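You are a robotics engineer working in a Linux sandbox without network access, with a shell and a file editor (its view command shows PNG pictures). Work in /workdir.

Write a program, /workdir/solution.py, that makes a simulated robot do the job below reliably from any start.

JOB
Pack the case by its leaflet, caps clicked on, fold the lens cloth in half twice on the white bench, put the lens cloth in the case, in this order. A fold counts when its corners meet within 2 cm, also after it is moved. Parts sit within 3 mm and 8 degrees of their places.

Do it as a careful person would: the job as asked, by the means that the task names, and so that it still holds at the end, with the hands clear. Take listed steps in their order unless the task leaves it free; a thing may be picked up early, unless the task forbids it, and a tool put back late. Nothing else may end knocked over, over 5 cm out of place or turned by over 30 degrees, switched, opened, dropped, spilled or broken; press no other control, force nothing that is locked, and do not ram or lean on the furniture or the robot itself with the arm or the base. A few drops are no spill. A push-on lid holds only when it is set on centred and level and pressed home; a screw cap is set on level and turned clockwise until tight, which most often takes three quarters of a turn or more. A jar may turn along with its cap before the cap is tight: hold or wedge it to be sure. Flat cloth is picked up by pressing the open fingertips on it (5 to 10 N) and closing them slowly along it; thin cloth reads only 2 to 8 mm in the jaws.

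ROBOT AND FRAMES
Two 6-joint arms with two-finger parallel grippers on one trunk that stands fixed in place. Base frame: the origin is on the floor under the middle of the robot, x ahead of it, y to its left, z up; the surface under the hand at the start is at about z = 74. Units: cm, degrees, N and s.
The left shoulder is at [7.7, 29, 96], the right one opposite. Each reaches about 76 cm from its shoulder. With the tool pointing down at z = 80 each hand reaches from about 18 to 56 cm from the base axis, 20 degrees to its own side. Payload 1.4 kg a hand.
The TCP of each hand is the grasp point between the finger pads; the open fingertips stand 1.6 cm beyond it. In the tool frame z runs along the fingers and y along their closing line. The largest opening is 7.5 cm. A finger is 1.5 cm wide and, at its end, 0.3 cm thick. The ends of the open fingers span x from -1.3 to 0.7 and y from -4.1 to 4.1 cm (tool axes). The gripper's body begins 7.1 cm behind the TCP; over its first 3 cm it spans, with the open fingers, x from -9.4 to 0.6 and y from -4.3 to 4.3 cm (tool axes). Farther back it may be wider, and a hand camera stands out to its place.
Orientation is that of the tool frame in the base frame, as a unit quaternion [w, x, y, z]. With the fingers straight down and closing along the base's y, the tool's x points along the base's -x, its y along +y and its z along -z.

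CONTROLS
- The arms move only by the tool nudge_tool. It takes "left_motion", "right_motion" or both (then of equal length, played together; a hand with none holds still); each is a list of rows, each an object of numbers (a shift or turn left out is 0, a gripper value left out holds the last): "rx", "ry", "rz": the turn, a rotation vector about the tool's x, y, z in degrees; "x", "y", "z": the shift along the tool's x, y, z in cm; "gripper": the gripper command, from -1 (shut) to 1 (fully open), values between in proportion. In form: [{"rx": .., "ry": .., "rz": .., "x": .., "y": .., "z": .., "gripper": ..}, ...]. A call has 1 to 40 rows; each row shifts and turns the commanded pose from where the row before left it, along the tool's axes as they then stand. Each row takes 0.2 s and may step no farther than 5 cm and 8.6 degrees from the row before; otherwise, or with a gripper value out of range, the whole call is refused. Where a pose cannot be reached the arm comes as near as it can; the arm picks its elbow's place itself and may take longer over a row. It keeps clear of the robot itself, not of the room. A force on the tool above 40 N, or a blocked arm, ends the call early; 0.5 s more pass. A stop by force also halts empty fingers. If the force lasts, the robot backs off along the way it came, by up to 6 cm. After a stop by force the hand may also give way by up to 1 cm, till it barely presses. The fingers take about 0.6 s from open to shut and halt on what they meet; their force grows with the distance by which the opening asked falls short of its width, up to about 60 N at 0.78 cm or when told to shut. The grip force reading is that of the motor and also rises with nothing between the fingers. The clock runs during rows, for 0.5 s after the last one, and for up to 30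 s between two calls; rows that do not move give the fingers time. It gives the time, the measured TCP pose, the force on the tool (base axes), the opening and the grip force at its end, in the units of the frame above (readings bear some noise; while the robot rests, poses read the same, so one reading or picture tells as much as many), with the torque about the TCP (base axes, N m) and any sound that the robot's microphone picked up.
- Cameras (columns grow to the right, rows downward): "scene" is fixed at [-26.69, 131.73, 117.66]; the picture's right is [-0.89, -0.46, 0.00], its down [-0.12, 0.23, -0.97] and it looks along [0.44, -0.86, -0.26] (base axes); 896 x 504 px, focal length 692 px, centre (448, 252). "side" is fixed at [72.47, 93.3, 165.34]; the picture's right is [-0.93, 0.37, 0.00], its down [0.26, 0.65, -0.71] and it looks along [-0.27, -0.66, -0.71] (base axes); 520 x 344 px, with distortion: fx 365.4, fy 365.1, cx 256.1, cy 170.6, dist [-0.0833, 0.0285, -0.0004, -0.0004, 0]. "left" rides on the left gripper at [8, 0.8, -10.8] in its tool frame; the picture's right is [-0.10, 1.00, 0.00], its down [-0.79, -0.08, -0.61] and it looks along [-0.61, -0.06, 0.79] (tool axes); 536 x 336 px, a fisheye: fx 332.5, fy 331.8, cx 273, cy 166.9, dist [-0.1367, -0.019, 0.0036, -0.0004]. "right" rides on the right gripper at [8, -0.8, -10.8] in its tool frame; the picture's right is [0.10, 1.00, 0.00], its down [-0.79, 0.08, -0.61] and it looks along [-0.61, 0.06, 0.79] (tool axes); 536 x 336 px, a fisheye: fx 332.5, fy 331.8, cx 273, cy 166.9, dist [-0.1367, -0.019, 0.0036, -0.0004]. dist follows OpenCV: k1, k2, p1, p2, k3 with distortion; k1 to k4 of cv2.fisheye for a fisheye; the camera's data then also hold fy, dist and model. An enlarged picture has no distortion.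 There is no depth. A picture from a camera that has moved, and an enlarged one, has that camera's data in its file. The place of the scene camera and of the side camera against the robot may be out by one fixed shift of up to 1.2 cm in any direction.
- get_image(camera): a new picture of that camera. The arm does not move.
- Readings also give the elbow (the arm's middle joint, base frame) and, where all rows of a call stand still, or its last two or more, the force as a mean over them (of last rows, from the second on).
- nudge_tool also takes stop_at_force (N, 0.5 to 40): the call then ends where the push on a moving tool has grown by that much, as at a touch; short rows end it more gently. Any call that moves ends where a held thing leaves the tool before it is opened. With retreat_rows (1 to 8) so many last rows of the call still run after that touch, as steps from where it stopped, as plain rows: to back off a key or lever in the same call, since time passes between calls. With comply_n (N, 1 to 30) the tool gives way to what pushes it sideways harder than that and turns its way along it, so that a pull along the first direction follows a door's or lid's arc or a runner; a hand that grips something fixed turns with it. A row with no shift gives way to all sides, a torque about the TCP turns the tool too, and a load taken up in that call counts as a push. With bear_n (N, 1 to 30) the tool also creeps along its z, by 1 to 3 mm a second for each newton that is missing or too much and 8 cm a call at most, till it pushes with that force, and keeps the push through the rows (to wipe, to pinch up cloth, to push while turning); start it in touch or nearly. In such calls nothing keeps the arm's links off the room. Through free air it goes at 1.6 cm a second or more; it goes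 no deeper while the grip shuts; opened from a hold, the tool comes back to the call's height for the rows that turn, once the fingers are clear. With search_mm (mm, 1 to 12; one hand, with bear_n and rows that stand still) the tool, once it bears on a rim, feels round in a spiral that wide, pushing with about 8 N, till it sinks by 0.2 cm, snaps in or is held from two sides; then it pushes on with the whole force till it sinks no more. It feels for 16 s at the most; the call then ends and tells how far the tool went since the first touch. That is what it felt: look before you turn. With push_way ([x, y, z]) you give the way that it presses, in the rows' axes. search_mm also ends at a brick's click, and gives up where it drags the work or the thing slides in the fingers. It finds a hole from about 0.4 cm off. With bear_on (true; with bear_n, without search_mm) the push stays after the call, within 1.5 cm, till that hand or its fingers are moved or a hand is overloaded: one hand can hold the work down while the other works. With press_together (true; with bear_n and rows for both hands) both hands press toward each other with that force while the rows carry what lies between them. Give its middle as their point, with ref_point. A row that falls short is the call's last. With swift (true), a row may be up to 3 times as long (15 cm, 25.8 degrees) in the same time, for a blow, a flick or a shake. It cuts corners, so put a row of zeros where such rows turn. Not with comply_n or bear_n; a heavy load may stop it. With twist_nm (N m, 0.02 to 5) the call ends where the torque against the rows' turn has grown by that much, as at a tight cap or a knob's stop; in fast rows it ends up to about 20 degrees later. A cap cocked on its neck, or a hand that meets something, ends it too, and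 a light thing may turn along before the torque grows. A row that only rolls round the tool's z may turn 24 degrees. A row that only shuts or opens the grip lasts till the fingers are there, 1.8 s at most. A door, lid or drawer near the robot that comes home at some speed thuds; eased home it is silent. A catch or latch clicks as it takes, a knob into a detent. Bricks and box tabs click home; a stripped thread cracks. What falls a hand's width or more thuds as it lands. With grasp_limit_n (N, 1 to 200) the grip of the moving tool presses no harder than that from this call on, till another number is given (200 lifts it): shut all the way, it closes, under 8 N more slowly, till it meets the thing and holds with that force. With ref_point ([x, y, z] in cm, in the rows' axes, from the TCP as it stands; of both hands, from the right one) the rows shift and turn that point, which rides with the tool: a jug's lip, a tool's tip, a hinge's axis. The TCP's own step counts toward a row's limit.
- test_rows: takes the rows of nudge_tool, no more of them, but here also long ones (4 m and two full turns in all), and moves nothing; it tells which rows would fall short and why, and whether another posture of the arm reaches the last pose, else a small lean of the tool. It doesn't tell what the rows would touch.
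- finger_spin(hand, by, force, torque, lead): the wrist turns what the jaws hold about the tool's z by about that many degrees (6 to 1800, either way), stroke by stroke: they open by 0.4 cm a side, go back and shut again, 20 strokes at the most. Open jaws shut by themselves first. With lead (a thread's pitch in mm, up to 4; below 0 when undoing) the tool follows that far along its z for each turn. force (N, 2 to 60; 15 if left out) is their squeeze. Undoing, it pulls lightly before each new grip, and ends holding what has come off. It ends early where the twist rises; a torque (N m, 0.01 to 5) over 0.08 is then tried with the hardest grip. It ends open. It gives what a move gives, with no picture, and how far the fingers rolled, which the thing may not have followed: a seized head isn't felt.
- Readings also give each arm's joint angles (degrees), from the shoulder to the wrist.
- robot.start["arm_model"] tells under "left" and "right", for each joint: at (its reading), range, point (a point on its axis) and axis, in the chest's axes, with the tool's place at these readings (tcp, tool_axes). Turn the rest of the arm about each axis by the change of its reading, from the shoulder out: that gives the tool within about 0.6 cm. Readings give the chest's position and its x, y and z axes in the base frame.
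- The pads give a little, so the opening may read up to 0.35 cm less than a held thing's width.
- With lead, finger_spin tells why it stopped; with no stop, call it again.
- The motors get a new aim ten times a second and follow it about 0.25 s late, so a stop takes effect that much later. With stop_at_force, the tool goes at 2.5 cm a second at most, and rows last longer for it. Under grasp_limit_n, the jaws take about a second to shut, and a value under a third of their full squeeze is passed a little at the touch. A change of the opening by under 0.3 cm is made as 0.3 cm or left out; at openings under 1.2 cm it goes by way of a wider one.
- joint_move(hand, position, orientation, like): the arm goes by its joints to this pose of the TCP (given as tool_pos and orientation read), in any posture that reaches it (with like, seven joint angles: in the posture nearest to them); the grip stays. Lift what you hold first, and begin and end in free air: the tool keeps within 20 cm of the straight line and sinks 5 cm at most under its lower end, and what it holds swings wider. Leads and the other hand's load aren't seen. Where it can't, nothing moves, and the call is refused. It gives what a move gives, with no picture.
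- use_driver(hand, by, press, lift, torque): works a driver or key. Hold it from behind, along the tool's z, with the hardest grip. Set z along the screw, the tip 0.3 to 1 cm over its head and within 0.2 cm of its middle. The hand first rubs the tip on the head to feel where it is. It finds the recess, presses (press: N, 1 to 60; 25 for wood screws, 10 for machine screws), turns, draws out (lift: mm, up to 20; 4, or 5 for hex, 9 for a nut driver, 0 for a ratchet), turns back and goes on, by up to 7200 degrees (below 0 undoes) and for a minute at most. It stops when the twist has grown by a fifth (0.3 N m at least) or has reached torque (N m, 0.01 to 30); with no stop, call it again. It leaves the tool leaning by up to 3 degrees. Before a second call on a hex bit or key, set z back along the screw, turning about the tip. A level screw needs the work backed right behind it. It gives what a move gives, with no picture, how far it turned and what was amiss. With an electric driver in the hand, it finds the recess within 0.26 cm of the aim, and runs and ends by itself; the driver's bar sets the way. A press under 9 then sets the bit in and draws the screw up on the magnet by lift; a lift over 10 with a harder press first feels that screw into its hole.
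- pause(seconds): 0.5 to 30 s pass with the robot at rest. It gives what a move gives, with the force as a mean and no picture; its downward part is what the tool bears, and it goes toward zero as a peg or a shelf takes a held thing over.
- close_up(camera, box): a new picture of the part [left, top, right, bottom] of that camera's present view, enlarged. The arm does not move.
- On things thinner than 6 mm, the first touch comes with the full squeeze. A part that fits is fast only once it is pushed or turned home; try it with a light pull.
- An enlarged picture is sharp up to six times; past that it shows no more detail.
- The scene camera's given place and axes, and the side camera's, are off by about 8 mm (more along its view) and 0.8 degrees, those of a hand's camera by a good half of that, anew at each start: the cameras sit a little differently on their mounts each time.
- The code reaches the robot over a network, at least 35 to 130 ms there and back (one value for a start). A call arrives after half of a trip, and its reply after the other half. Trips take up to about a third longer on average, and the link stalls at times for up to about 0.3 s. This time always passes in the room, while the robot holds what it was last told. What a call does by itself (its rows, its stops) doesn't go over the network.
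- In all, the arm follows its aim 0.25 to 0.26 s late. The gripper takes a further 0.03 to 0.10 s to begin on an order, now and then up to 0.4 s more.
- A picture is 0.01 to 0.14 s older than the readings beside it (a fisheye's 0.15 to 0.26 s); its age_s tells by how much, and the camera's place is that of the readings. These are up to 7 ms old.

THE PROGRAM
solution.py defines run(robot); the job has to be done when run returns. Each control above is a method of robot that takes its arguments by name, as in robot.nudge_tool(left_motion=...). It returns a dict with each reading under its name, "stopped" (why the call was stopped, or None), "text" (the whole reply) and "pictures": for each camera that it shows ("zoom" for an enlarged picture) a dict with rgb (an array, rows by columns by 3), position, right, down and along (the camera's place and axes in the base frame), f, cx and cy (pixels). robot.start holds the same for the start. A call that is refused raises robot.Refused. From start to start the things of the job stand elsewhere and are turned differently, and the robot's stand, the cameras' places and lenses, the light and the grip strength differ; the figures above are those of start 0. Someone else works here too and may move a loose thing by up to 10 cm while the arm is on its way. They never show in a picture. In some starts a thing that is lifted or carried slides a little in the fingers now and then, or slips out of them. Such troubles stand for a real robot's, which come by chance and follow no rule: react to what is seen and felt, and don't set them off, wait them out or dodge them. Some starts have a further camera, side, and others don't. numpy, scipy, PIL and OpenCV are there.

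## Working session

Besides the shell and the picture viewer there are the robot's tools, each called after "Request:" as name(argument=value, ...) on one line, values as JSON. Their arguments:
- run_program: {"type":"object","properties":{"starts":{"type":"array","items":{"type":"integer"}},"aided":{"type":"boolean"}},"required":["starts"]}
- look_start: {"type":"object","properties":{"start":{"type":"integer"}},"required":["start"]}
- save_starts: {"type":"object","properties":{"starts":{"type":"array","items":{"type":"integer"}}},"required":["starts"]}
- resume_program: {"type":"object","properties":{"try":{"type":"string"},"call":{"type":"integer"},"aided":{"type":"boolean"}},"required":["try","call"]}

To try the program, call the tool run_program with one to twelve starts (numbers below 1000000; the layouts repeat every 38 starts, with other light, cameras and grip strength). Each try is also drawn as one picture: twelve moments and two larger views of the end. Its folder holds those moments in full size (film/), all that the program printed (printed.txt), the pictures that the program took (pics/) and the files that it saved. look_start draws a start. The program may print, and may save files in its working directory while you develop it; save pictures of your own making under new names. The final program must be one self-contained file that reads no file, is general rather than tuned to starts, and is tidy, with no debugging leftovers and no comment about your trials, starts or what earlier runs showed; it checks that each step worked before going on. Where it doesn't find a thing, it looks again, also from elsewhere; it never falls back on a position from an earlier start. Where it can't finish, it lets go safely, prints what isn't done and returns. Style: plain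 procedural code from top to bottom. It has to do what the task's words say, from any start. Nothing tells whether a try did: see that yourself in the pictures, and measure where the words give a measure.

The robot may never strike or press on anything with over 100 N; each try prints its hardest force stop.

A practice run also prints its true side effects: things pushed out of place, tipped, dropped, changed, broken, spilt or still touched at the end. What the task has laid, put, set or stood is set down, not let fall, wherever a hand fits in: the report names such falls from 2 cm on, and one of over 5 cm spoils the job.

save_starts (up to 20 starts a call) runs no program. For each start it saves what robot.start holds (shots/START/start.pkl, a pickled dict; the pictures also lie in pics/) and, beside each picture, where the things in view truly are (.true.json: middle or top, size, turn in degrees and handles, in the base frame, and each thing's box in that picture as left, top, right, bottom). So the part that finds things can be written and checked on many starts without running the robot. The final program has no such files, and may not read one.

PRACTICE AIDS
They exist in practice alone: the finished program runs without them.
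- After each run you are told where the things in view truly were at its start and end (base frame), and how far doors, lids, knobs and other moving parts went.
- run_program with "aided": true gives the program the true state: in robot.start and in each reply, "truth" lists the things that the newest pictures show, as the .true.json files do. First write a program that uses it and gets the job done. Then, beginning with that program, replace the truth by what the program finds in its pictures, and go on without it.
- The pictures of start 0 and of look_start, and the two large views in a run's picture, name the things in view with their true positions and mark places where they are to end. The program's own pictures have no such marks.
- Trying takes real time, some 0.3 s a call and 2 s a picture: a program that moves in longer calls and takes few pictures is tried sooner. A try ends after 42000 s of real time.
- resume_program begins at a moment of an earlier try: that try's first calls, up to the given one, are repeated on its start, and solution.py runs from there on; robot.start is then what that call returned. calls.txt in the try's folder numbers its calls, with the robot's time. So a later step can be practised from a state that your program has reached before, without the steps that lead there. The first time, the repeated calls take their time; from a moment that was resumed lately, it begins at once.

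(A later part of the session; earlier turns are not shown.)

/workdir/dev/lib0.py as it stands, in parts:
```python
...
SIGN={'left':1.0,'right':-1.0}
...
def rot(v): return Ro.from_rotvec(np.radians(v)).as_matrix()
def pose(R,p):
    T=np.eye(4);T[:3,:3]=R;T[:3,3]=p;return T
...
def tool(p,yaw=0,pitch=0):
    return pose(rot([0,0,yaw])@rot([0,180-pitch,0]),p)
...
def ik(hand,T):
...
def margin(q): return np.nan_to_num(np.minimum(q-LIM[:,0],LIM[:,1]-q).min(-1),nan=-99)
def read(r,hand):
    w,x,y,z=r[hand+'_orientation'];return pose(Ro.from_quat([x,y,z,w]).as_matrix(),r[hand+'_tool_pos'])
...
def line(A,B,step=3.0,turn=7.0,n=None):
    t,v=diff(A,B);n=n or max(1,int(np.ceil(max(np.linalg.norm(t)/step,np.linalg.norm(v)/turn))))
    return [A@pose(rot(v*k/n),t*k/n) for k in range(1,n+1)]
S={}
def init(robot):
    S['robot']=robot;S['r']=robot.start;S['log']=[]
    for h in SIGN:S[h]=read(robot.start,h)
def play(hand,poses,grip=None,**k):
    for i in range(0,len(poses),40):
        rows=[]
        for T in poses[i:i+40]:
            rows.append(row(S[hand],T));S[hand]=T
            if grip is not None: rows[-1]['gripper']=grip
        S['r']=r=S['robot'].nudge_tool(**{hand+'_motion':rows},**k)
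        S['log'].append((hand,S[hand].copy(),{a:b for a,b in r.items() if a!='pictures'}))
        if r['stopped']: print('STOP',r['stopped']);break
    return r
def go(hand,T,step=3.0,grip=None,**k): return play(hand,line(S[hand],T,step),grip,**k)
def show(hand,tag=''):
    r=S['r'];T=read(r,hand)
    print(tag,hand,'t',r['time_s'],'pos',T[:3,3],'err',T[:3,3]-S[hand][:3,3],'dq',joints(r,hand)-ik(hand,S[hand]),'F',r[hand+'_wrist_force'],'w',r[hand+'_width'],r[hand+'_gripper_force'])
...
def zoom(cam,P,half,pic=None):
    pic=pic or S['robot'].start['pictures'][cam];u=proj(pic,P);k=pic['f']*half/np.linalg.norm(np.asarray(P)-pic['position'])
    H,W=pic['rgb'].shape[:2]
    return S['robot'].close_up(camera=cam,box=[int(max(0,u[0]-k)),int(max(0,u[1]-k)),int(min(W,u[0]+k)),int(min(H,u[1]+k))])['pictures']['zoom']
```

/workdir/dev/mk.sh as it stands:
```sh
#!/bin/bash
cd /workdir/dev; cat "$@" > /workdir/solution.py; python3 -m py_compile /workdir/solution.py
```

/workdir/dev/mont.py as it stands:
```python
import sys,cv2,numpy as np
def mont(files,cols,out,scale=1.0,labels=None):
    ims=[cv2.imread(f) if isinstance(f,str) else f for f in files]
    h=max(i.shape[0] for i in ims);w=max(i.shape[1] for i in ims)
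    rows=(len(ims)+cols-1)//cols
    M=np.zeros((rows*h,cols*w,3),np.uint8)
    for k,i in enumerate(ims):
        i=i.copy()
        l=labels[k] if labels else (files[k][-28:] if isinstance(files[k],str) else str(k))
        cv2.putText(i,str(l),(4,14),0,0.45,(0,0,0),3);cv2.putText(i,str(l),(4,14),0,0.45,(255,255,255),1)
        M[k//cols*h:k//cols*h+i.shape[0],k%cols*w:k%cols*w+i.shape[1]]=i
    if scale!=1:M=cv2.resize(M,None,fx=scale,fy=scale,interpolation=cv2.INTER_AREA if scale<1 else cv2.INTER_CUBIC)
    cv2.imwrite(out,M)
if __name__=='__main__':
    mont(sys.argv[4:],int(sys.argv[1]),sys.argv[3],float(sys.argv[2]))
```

```bash
cd /workdir; cut -c1-200 runs/006_start4/printed.txt | head -30; cat runs/006_start4/calls.txt | head -12; python3 dev/mont.py 2 1 v/a.png $(ls runs/006_start4/pics/*zoom.png | head -4)
```

```text
 {'centre': [47.6, 25.7, 74.0], 'corners': [[61.6, 39.5, 74.1], [33.2, 40.5, 74.1], [32.8, 12.4, 74.1], [61.1, 11.4, 74.1]], 'top_z': 74.2, 'own_corners': [[33.2, 40.5, 74.1], [32.8, 12.4, 74.1], [61.
above left t 6.3 pos [47.2  37.65 77.95] err [0.2  0.15 0.85] dq [ 0.08 -1.06 -0.11  0.47  0.7   0.38] F [-0.5, -1.0, 2.5] w 4.0 0.1
bear left t 7.9 pos [47.23 37.67 76.35] err [ 0.23  0.17 -0.75] dq [ 0.08  0.64  0.39 -1.83  0.7   0.28] F [-0.2, -0.5, 2.0] w 4.0 0.0
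time_s: 7.9
left_tool_pos: [47.23, 37.67, 76.35]
left_orientation: [0.005, -0.003, 1.0, 0.007]
left_wrist_force: [-0.2, -0.5, 2.0]
left_mean force: [-0.79, -0.37, 3.03]
left_moment: [0.03, 0.09, 0.07]
left_width: 4.0
left_gripper_force: 0.0
left_joint angles: [-9.3, 53.9, 0.0, 75.9, 49.4, 90.7, -9.1
shut left t 15.7 pos [47.21 37.81 75.5 ] err [ 0.21  0.31 -1.6 ] dq [-0.02  1.54  0.89 -3.23  0.9   0.08] F [-5.5, -1.9, 10.8] w 0.16 3.0
STOP stopped in row 4 (left hand): the held thing left the tool; the commanded pose is now the measured one
 left t 17.7 pos [46.84 36.99 77.16] err [-0.16  0.09 -3.55] dq [ 0.04  3.15  2.85 -5.9   0.5  -0.16] F [-0.8, -0.1, -0.2] w 0.0 44.0
 {'centre': [47.6, 25.7, 74.0], 'corners': [[61.4, 39.7, 74.1], [33.4, 40.6, 74.1], [32.8, 12.4, 74.1], [61.1, 11.5, 74.1]], 'top_z': 74.2, 'own_corners': [[33.4, 40.6, 74.1], [32.8, 12.4, 74.1], [61.
 left t 19.1 pos [46.5  34.47 79.8 ] err [-0.5   0.17 -4.48] dq [-0.1   3.5   4.54 -6.84  0.4  -0.5 ] F [1.4, 1.2, -2.0] w 0.0 43.9
 {'centre': [47.6, 25.7, 74.0], 'corners': [[61.4, 39.7, 74.1], [33.4, 40.6, 74.1], [32.8, 12.4, 74.1], [61.1, 11.5, 74.1]], 'top_z': 74.2, 'own_corners': [[33.4, 40.6, 74.1], [32.8, 12.4, 74.1], [61.
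 left t 20.8 pos [46.44 30.57 82.13] err [-0.56  0.17 -4.53] dq [ 0.01  2.86  5.77 -7.23  0.4  -0.49] F [0.7, -0.2, -2.4] w 0.0 43.7
 {'centre': [47.6, 25.7, 74.0], 'corners': [[61.4, 39.7, 74.1], [33.4, 40.6, 74.1], [32.8, 12.4, 74.1], [61.1, 11.5, 74.1]], 'top_z': 74.2, 'own_corners': [[33.4, 40.6, 74.1], [32.8, 12.4, 74.1], [61.
 left t 22.4 pos [46.43 25.94 82.99] err [-0.57  0.13 -4.51] dq [ 0.03  2.48  6.41 -7.49  0.3  -0.37] F [1.0, -0.6, -2.4] w 0.0 43.3
 {'centre': [47.6, 25.7, 74.0], 'corners': [[61.4, 39.7, 74.1], [33.4, 40.6, 74.1], [32.8, 12.4, 74.1], [61.1, 11.5, 74.1]], 'top_z': 74.2, 'own_corners': [[33.4, 40.6, 74.1], [32.8, 12.4, 74.1], [61.
 left t 24.0 pos [46.87 21.26 83.53] err [-0.13  0.04 -3.13] dq [ 0.05  0.6   6.04 -7.24  0.2  -0.35] F [-6.8, 1.7, -0.4] w 0.0 43.6
 {'centre': [47.6, 25.7, 74.0], 'corners': [[61.4, 39.7, 74.1], [33.4, 40.6, 74.1], [32.8, 12.4, 74.1], [61.1, 11.5, 74.1]], 'top_z': 74.2, 'own_corners': [[33.4, 40.6, 74.1], [32.8, 12.4, 74.1], [61.
 left t 25.6 pos [46.34 17.56 81.14] err [-0.66  0.24 -3.14] dq [ 0.    1.06  5.41 -5.67  0.1  -0.5 ] F [-9.2, 2.7, -0.3] w 0.0 43.8
 {'centre': [47.6, 25.7, 74.0], 'corners': [[61.4, 39.7, 74.1], [33.4, 40.6, 74.1], [32.8, 12.4, 74.1], [61.1, 11.5, 74.1]], 'top_z': 74.2, 'own_corners': [[33.4, 40.6, 74.1], [32.8, 12.4, 74.1], [61.
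 left t 27.0 pos [46.34 14.98 77.67] err [-0.66  0.26 -3.04] dq [ 0.    1.73  4.1  -5.04  0.1  -0.4 ] F [-5.7, 2.6, 0.9] w 0.0 43.3
 {'centre': [47.6, 25.7, 74.0], 'corners': [[61.4, 39.7, 74.1], [33.4, 40.6, 74.1], [32.8, 12.4, 74.1], [61.1, 11.5, 74.1]], 'top_z': 74.2, 'own_corners': [[33.4, 40.6, 74.1], [32.8, 12.4, 74.1], [61.
 left t 28.5 pos [46.9  14.22 75.56] err [-0.1   0.41 -0.94] dq [-0.33  0.41  1.44 -1.85  0.1  -0.73] F [-7.5, 4.3, 9.7] w 0.0 44.0
 {'centre': [47.7, 25.7, 74.0], 'corners': [[61.2, 11.5, 74.1], [61.4, 39.7, 74.1], [33.3, 40.4, 74.1], [33.0, 12.2, 74.1]], 'top_z': 74.1, 'own_corners': [[33.3, 40.4, 74.1], [33.0, 12.2, 74.1], [61.
1 0.1 s get_image
2 1.5 s nudge_tool
3 5.1 s nudge_tool
4 6.3 s nudge_tool
5 7.9 s nudge_tool
6 15.7 s nudge_tool
7 15.8 s close_up
8 17.7 s nudge_tool
9 17.8 s close_up
10 17.9 s get_image
11 19.1 s nudge_tool
12 19.2 s close_up
```

View /workdir/v/a.png

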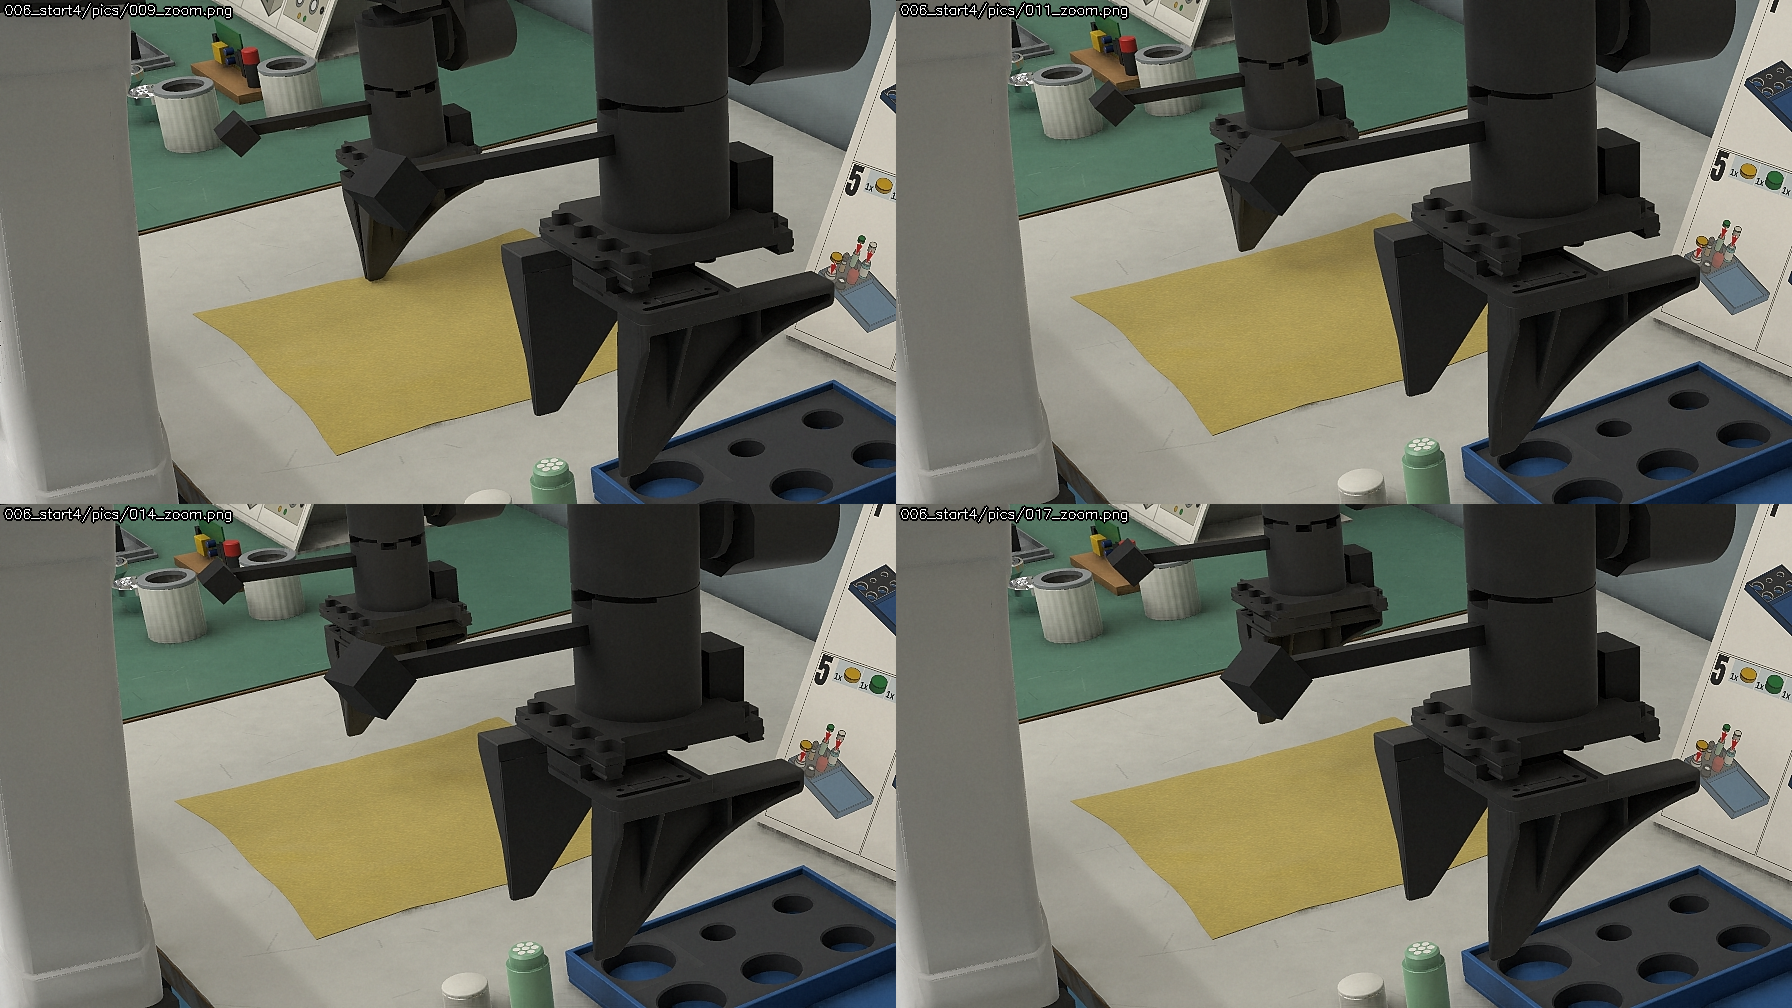

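```bash
cd /workdir/dev; python3 - <<'E'
s=open('lib0.py').read()
s=s.replace("if r['stopped']: print('STOP',r['stopped']);break","if r['stopped']:\n            print('STOP',r['stopped']);S[hand]=read(r,hand);break")
open('lib0.py','w').write(s)
E
cat > c0.py <<'E'
def cloth(tag=''):
    r=S['robot'].get_image(camera='scene')
    for t in r['truth']:
        if t['name']=='lens cloth': print(tag,t['centre'],t['own_corners'],t['top_z'],t['lies_open']);return t
def pinch(h,T,w=4.0,f=7,n=8,shots=False):
    g=w/3.75-1
    up=pose(np.eye(3),[0,0,1.0])
    go(h,up@up@up@up@T,grip=g);go(h,T,step=1);show(h,'above')
    r=play(h,[S[h]]*10,bear_n=f);show(h,'bear')
    if shots: zoom('scene',T[:3,3],7);S['robot'].get_image(camera=h)
    rows=[{'gripper':float(a)} for a in np.linspace(g,-1,n+1)[1:]]+[{}]*2
    S['r']=r=S['robot'].nudge_tool(**{h+'_motion':rows},bear_n=f);show(h,'shut');print([l for l in r['text'].split('\n') if not l.startswith(('left','right','chest','time'))])
    if shots: zoom('scene',T[:3,3],7);S['robot'].get_image(camera=h)
E
cat > e2.py <<'E'
def run(robot):
    init(robot);h='left'
    t0=time.time()
    cloth()
    go('right',tool([25,-45,96],-30,0))
    for w,f,y,yaw in ((4,7,37,0),(7,7,35,0),(4,7,38.5,-80),(7,10,38.5,-80)):
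        print('=====',w,f,y,yaw)
        T=tool([47,y,75.6],yaw,0)
        pinch(h,T,w,f,shots=True)
        go(h,pose(np.eye(3),[0,0,5])@T,step=.7);show(h,'lift');cloth();zoom('scene',T[:3,3],14)
        go(h,pose(np.eye(3),[0,0,1])@T,step=1);play(h,[S[h]]*2,grip=0)
        go(h,pose(np.eye(3),[0,0,5])@T);cloth()
    print(time.time()-t0)
E
./mk.sh lib0.py c0.py e2.py
```

```text
(no output)
```

Request:
run_program(starts=[4], aided=true)

```text
start 4: the program ran to its end; ended at 79 s after 62 calls; force stops 0; side effects: ck cloth is still touched; picture: runs/007_start4/film.png
truly, at the start (base frame, cm): polish tin middle [31.2, -34.3, 75.6], turned -82.0 degrees; eye loupe middle [37.9, -22.4, 75.8], turned -93.0 degrees; lens brush middle [37.7, -28.2, 77.8], turned 51.0 degrees; dust blower middle [34.0, -43.2, 78.6], turned 106.0 degrees; swab tube middle [38.0, -8.8, 77.5], turned -84.0 degrees; lens cleaner middle [29.7, -26.4, 78.1], turned -116.0 degrees; cleaner cap middle [36.3, -3.0, 75.3], turned 171.0 degrees; swab cap middle [28.4, -4.0, 74.7], turned -64.0 degrees; polish cap middle [29.4, -19.3, 74.6], turned -78.0 degrees; lens cloth middle [47.6, 25.7, 74.0], its own corners [[33.2, 40.5, 74.1], [32.8, 12.4, 74.1], [61.1, 11.4, 74.1], [61.6, 39.5, 74.1]], 100% lying open; white bench top [59.0, -1.5, 74.0], turned -90.0 degrees; case top [53.0, -25.9, 74.5], turned -90.0 degrees; blue case middle [53.0, -19.5, 75.2], turned -90.0 degrees
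truly, at the end (base frame, cm): polish tin middle [31.2, -34.3, 75.6], turned -82.0 degrees; eye loupe middle [37.9, -22.4, 75.8], turned -93.0 degrees; lens brush middle [37.7, -28.2, 77.8], turned 51.0 degrees; dust blower middle [34.0, -43.2, 78.6], turned 106.0 degrees; swab tube middle [38.0, -8.8, 77.5], turned -84.0 degrees; lens cleaner middle [29.7, -26.4, 78.1], turned -116.0 degrees; cleaner cap middle [36.3, -3.0, 75.3], turned 171.0 degrees; swab cap middle [28.4, -4.0, 74.7], turned -64.0 degrees; polish cap middle [29.4, -19.3, 74.6], turned -78.0 degrees; lens cloth middle [48.1, 32.7, 74.4], its own corners [[41.6, 50.5, 74.1], [32.5, 23.9, 74.1], [59.9, 17.3, 74.1], [57.3, 45.1, 74.1]], 82% lying open; white bench top [59.0, -1.5, 74.0], turned -90.0 degrees; case top [53.0, -25.9, 74.5], turned -90.0 degrees; lamp hood middle [47.5, 78.0, 76.8], turned -90.0 degrees; lamp hood middle [57.5, 78.0, 76.8], turned -90.0 degrees; blue case middle [53.0, -19.5, 75.2], turned -90.0 degrees
4 0.97
 [47.7, 27.5, 74.1] [[34.2, 42.6, 74.1], [32.8, 14.4, 74.1], [61.1, 13.3, 74.1], [61.2, 41.4, 74.1]] 75.2 1.0
===== 7 7 35 0
above left t 28.7 pos [47.33 35.36 75.5 ] err [ 0.33  0.36 -0.1 ] dq [-0.22 -0.05  0.21 -1.16  0.3  -0.42] F [-8.3, -0.7, 11.1] w 6.96 0.1
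bear left t 31.3 pos [47.34 35.35 75.51] err [ 0.34  0.35 -0.09] dq [-0.22 -0.05  0.21 -1.16  0.3  -0.42] F [-5.8, -2.0, 10.5] w 6.96 0.0
shut left t 34.5 pos [47.42 35.52 75.48] err [ 0.42  0.52 -0.12] dq [-0.22  0.35 -0.49 -0.66  0.8  -0.42] F [0.0, 0.6, 10.7] w 0.2 57.3
[]
lift left t 36.9 pos [46.86 35.37 76.86] err [-0.14  0.37 -3.74] dq [-0.22  3.74  2.39 -5.73  0.8  -0.42] F [6.9, 0.7, -3.4] w 0.16 57.1
 [47.7, 29.1, 74.5] [[37.5, 44.0, 74.1], [33.8, 16.3, 74.1], [59.9, 15.4, 74.1], [59.1, 42.9, 74.1]] 77.7 0.87
 [47.8, 29.2, 74.3] [[36.6, 44.3, 74.1], [33.7, 16.3, 74.1], [60.2, 15.2, 74.1], [60.2, 43.2, 74.1]] 76.6 0.92
===== 4 7 38.5 -80
above left t 46.2 pos [47.35 38.57 75.61] err [0.35 0.07 0.01] dq [-0.    0.02 -0.03 -0.79  0.2   0.2 ] F [-5.4, -1.3, 13.2] w 3.96 0.0
bear left t 48.8 pos [47.35 38.55 75.66] err [0.35 0.05 0.06] dq [-0.   -0.08 -0.03 -0.79  0.2   0.3 ] F [-2.5, -1.0, 10.5] w 3.96 0.0
shut left t 56.8 pos [48.42 38.91 75.68] err [1.42 0.41 0.08] dq [ 0.2   0.22 -0.33 -3.09  1.4   0.3 ] F [-2.7, -0.4, 11.4] w 0.24 15.0
[]
lift left t 59.2 pos [46.73 38.67 77.13] err [-0.27  0.17 -3.47] dq [-0.    3.8   2.18 -5.49  0.8   0.2 ] F [2.8, -0.4, -1.8] w 0.24 15.5
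 [47.5, 32.0, 74.5] [[39.9, 49.3, 74.1], [31.9, 22.2, 74.1], [59.7, 17.1, 74.1], [56.6, 44.7, 74.1]] 77.8 0.84
 [47.9, 31.9, 74.3] [[39.5, 49.2, 74.1], [31.9, 22.0, 74.1], [59.6, 16.6, 74.1], [59.2, 44.4, 74.1]] 76.7 0.89
===== 7 10 38.5 -80
above left t 66.4 pos [47.56 38.76 75.69] err [0.56 0.26 0.09] dq [-0.    0.02 -0.13 -1.29  0.6   0.4 ] F [-6.4, -2.0, 12.1] w 7.0 0.1
bear left t 69.0 pos [47.56 38.76 75.67] err [0.56 0.26 0.07] dq [ 0.1   0.02 -0.13 -1.39  0.8   0.4 ] F [-5.7, -1.5, 12.5] w 7.0 0.1
shut left t 72.3 pos [48.42 39.   75.61] err [1.42 0.5  0.01] dq [ 0.2   0.42 -0.53 -3.09  1.8   0.2 ] F [-2.3, -2.4, 13.3] w 0.2 37.3
[]
lift left t 74.7 pos [47.   38.74 76.69] err [ 0.    0.24 -3.91] dq [ 0.1   4.6   2.08 -6.59  1.2   0.2 ] F [5.6, -0.1, -4.0] w 0.2 38.3
 [47.9, 32.7, 74.6] [[41.9, 50.5, 74.1], [32.6, 24.1, 74.1], [59.9, 17.6, 74.1], [55.3, 45.1, 74.1]] 77.9 0.78
 [48.1, 32.7, 74.4] [[41.6, 50.5, 74.1], [32.5, 23.9, 74.1], [59.9, 17.3, 74.1], [57.3, 45.1, 74.1]] 77.3 0.82
216.1128807067871
```

```bash
cd /workdir; R=$(ls -d runs/* | tail -1); cut -c1-220 $R/printed.txt; python3 dev/mont.py 3 0.7 v/a.png $R/pics/*zoom.png
```

```text
 [47.6, 25.7, 74.0] [[33.2, 40.5, 74.1], [32.8, 12.4, 74.1], [61.1, 11.4, 74.1], [61.6, 39.5, 74.1]] 74.2 1.0
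===== 4 7 37 0
above left t 7.3 pos [47.23 37.18 76.36] err [0.23 0.18 0.76] dq [-0.03 -1.01 -0.08  0.29  0.6   0.27] F [3.1, 0.7, 0.5] w 4.0 0.0
bear left t 9.9 pos [47.15 37.21 75.53] err [ 0.15  0.21 -0.07] dq [-0.03 -0.01  0.22 -0.71  0.6   0.17] F [-2.1, -0.6, 7.8] w 4.0 0.1
shut left t 19.1 pos [47.37 37.28 75.5 ] err [ 0.37  0.28 -0.1 ] dq [-0.13  0.29 -0.38 -0.71  0.4   0.07] F [-2.0, -0.9, 10.9] w 0.2 56.9
[]
lift left t 21.5 pos [46.63 37.17 76.69] err [-0.37  0.17 -3.91] dq [-0.13  3.92  2.33 -5.35  0.4  -0.03] F [-0.1, -1.2, -2.8] w 0.16 57.3
 [47.5, 27.4, 74.2] [[34.4, 42.4, 74.1], [32.9, 14.2, 74.1], [61.1, 13.5, 74.1], [60.1, 41.6, 74.1]] 76.4 0.97
 [47.7, 27.5, 74.1] [[34.2, 42.6, 74.1], [32.8, 14.4, 74.1], [61.1, 13.3, 74.1], [61.2, 41.4, 74.1]] 75.2 1.0
===== 7 7 35 0
above left t 28.7 pos [47.33 35.36 75.5 ] err [ 0.33  0.36 -0.1 ] dq [-0.22 -0.05  0.21 -1.16  0.3  -0.42] F [-8.3, -0.7, 11.1] w 6.96 0.1
bear left t 31.3 pos [47.34 35.35 75.51] err [ 0.34  0.35 -0.09] dq [-0.22 -0.05  0.21 -1.16  0.3  -0.42] F [-5.8, -2.0, 10.5] w 6.96 0.0
shut left t 34.5 pos [47.42 35.52 75.48] err [ 0.42  0.52 -0.12] dq [-0.22  0.35 -0.49 -0.66  0.8  -0.42] F [0.0, 0.6, 10.7] w 0.2 57.3
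[]
lift left t 36.9 pos [46.86 35.37 76.86] err [-0.14  0.37 -3.74] dq [-0.22  3.74  2.39 -5.73  0.8  -0.42] F [6.9, 0.7, -3.4] w 0.16 57.1
 [47.7, 29.1, 74.5] [[37.5, 44.0, 74.1], [33.8, 16.3, 74.1], [59.9, 15.4, 74.1], [59.1, 42.9, 74.1]] 77.7 0.87
 [47.8, 29.2, 74.3] [[36.6, 44.3, 74.1], [33.7, 16.3, 74.1], [60.2, 15.2, 74.1], [60.2, 43.2, 74.1]] 76.6 0.92
===== 4 7 38.5 -80
above left t 46.2 pos [47.35 38.57 75.61] err [0.35 0.07 0.01] dq [-0.    0.02 -0.03 -0.79  0.2   0.2 ] F [-5.4, -1.3, 13.2] w 3.96 0.0
bear left t 48.8 pos [47.35 38.55 75.66] err [0.35 0.05 0.06] dq [-0.   -0.08 -0.03 -0.79  0.2   0.3 ] F [-2.5, -1.0, 10.5] w 3.96 0.0
shut left t 56.8 pos [48.42 38.91 75.68] err [1.42 0.41 0.08] dq [ 0.2   0.22 -0.33 -3.09  1.4   0.3 ] F [-2.7, -0.4, 11.4] w 0.24 15.0
[]
lift left t 59.2 pos [46.73 38.67 77.13] err [-0.27  0.17 -3.47] dq [-0.    3.8   2.18 -5.49  0.8   0.2 ] F [2.8, -0.4, -1.8] w 0.24 15.5
 [47.5, 32.0, 74.5] [[39.9, 49.3, 74.1], [31.9, 22.2, 74.1], [59.7, 17.1, 74.1], [56.6, 44.7, 74.1]] 77.8 0.84
 [47.9, 31.9, 74.3] [[39.5, 49.2, 74.1], [31.9, 22.0, 74.1], [59.6, 16.6, 74.1], [59.2, 44.4, 74.1]] 76.7 0.89
===== 7 10 38.5 -80
above left t 66.4 pos [47.56 38.76 75.69] err [0.56 0.26 0.09] dq [-0.    0.02 -0.13 -1.29  0.6   0.4 ] F [-6.4, -2.0, 12.1] w 7.0 0.1
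bear left t 69.0 pos [47.56 38.76 75.67] err [0.56 0.26 0.07] dq [ 0.1   0.02 -0.13 -1.39  0.8   0.4 ] F [-5.7, -1.5, 12.5] w 7.0 0.1
shut left t 72.3 pos [48.42 39.   75.61] err [1.42 0.5  0.01] dq [ 0.2   0.42 -0.53 -3.09  1.8   0.2 ] F [-2.3, -2.4, 13.3] w 0.2 37.3
[]
lift left t 74.7 pos [47.   38.74 76.69] err [ 0.    0.24 -3.91] dq [ 0.1   4.6   2.08 -6.59  1.2   0.2 ] F [5.6, -0.1, -4.0] w 0.2 38.3
 [47.9, 32.7, 74.6] [[41.9, 50.5, 74.1], [32.6, 24.1, 74.1], [59.9, 17.6, 74.1], [55.3, 45.1, 74.1]] 77.9 0.78
 [48.1, 32.7, 74.4] [[41.6, 50.5, 74.1], [32.5, 23.9, 74.1], [59.9, 17.3, 74.1], [57.3, 45.1, 74.1]] 77.3 0.82
216.1128807067871
```

View /workdir/v/a.png

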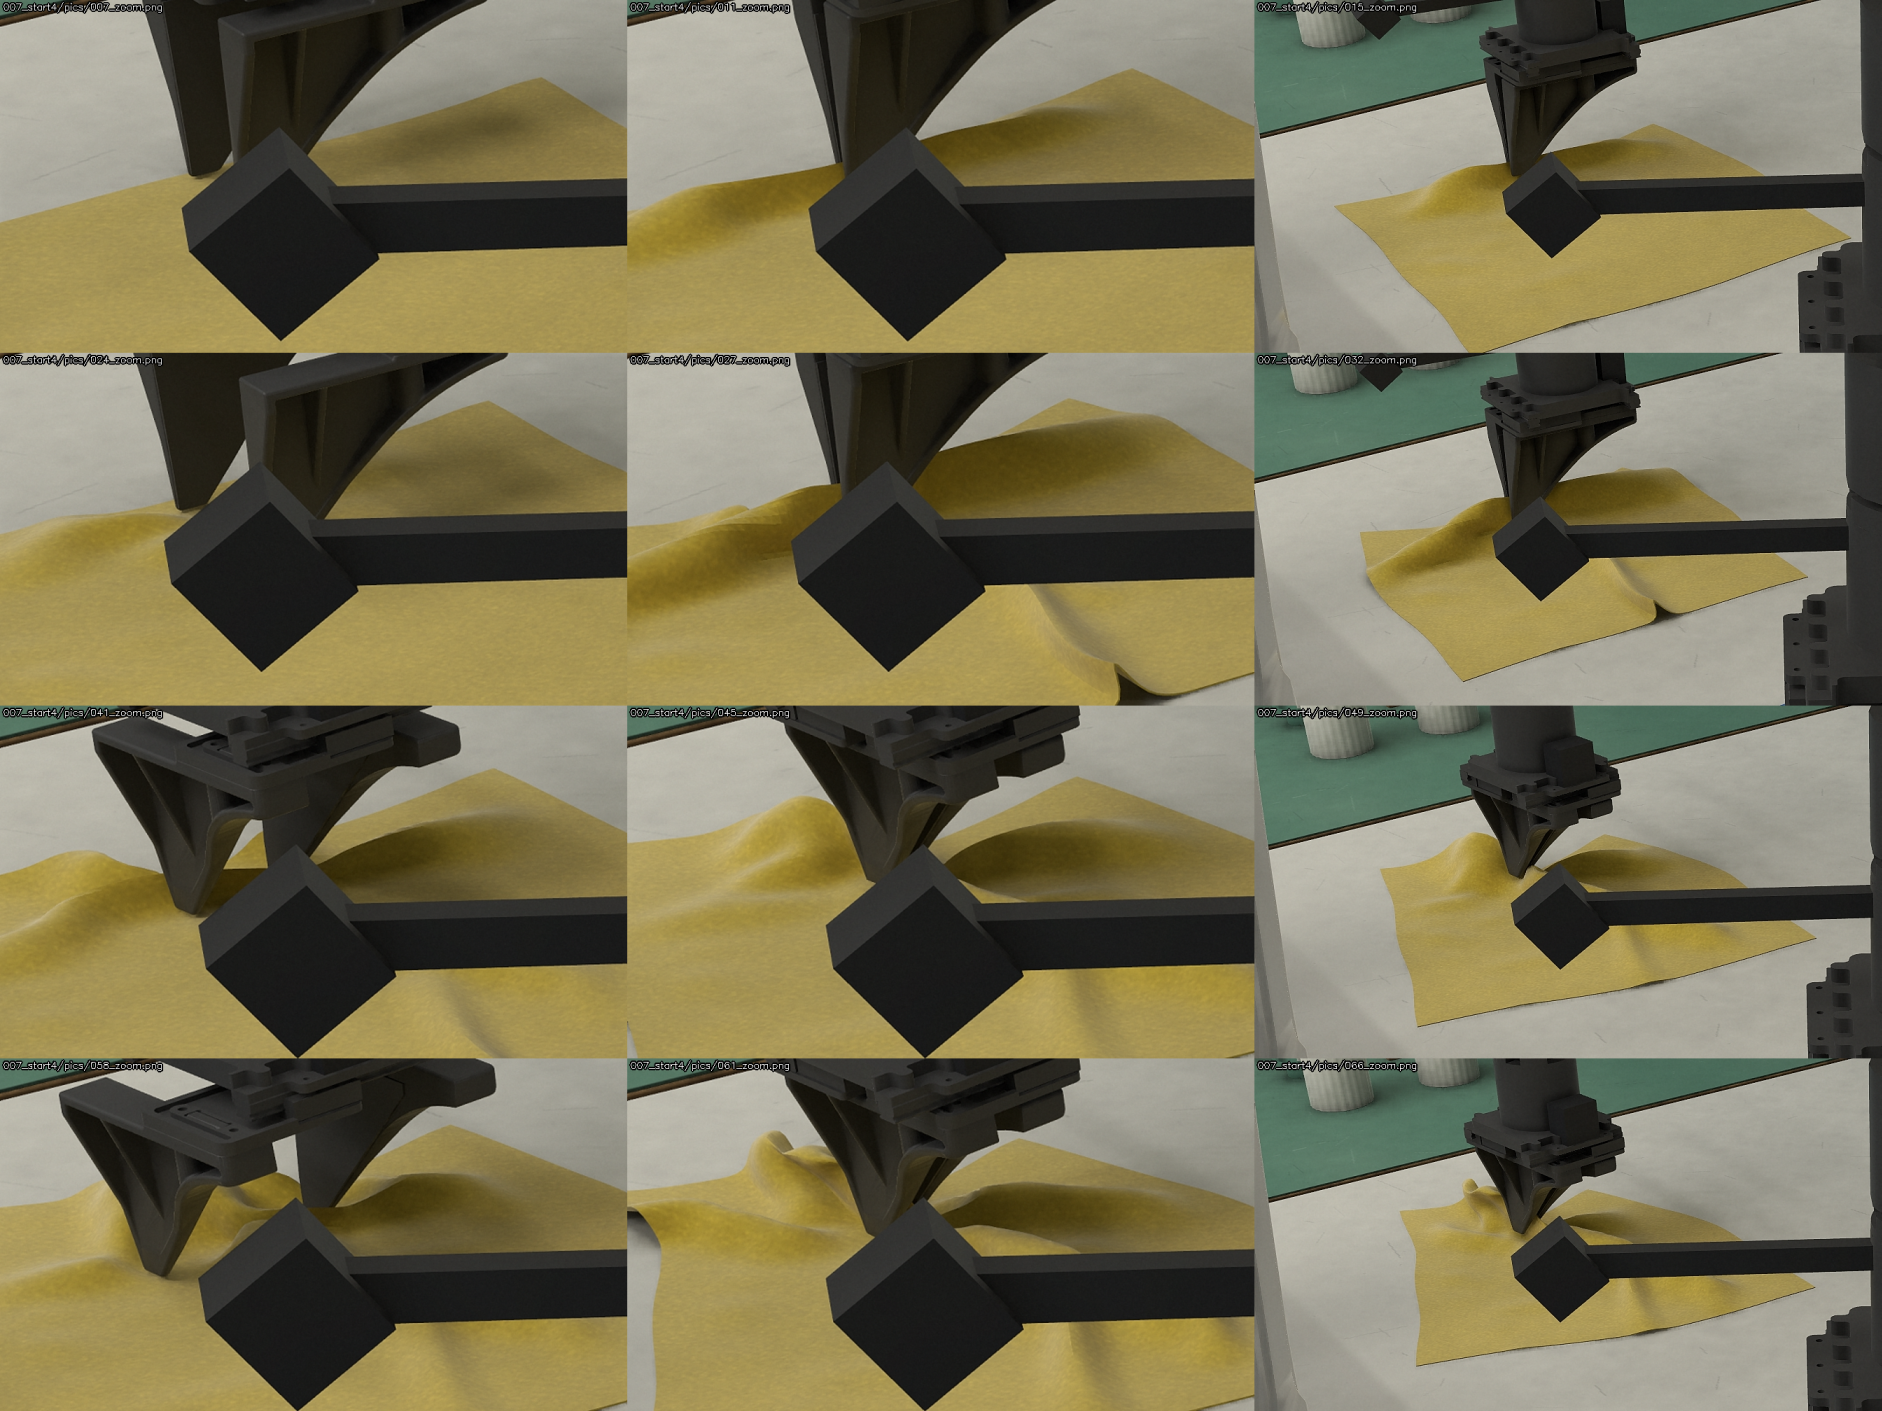

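```bash
cd /workdir/dev; cat > e3.py <<'E'
def run(robot):
    init(robot);D=[];rng=np.random.default_rng(1);t0=time.time()
    c=np.array([t['centre'] for t in robot.start['truth'] if t['name']=='blue case'][0])
    for h in ('right','left'):
        o='left' if h=='right' else 'right';s=SIGN[h]
        go(o,tool([25,-45*s,100],-30*s,0))
        n=0
        while n<14:
            yaw,pitch=rng.uniform(-70,70)-20*s,rng.uniform(-10,50);d=rng.uniform(18,32)
            R=tool([0,0,0],yaw,pitch)[:3,:3]
            tgt=c+[0,9,0]+rng.uniform(-4,4,3)*[1,1,0]
            along=R@rot([0,15,0])@[-0.61,0,0.79]
            cam=tgt-d*along;T=pose(R,cam-R@[8,0,-10.8])
            if margin(ik(h,T))<5 or T[2,3]<87 or cam[2]<88 or T[0,3]>c[0]+4: continue
            path=line(S[h],T)
            if margin(ik(h,np.array(path))).min()<1: continue
            n+=1
            go(h,T);r=play(h,[T]*3);show(h)
            D.append((h,T,{k:v for k,v in r.items() if k!='pictures'},robot.get_image(camera=h)['pictures'][h]))
        go(h,tool([25,45*s,100],30*s,0))
    print(time.time()-t0)
    pickle.dump((D,S['log'],robot.start['truth']),open('d.pkl','wb'))
E
./mk.sh lib0.py e3.py
```

```text
(no output)
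```

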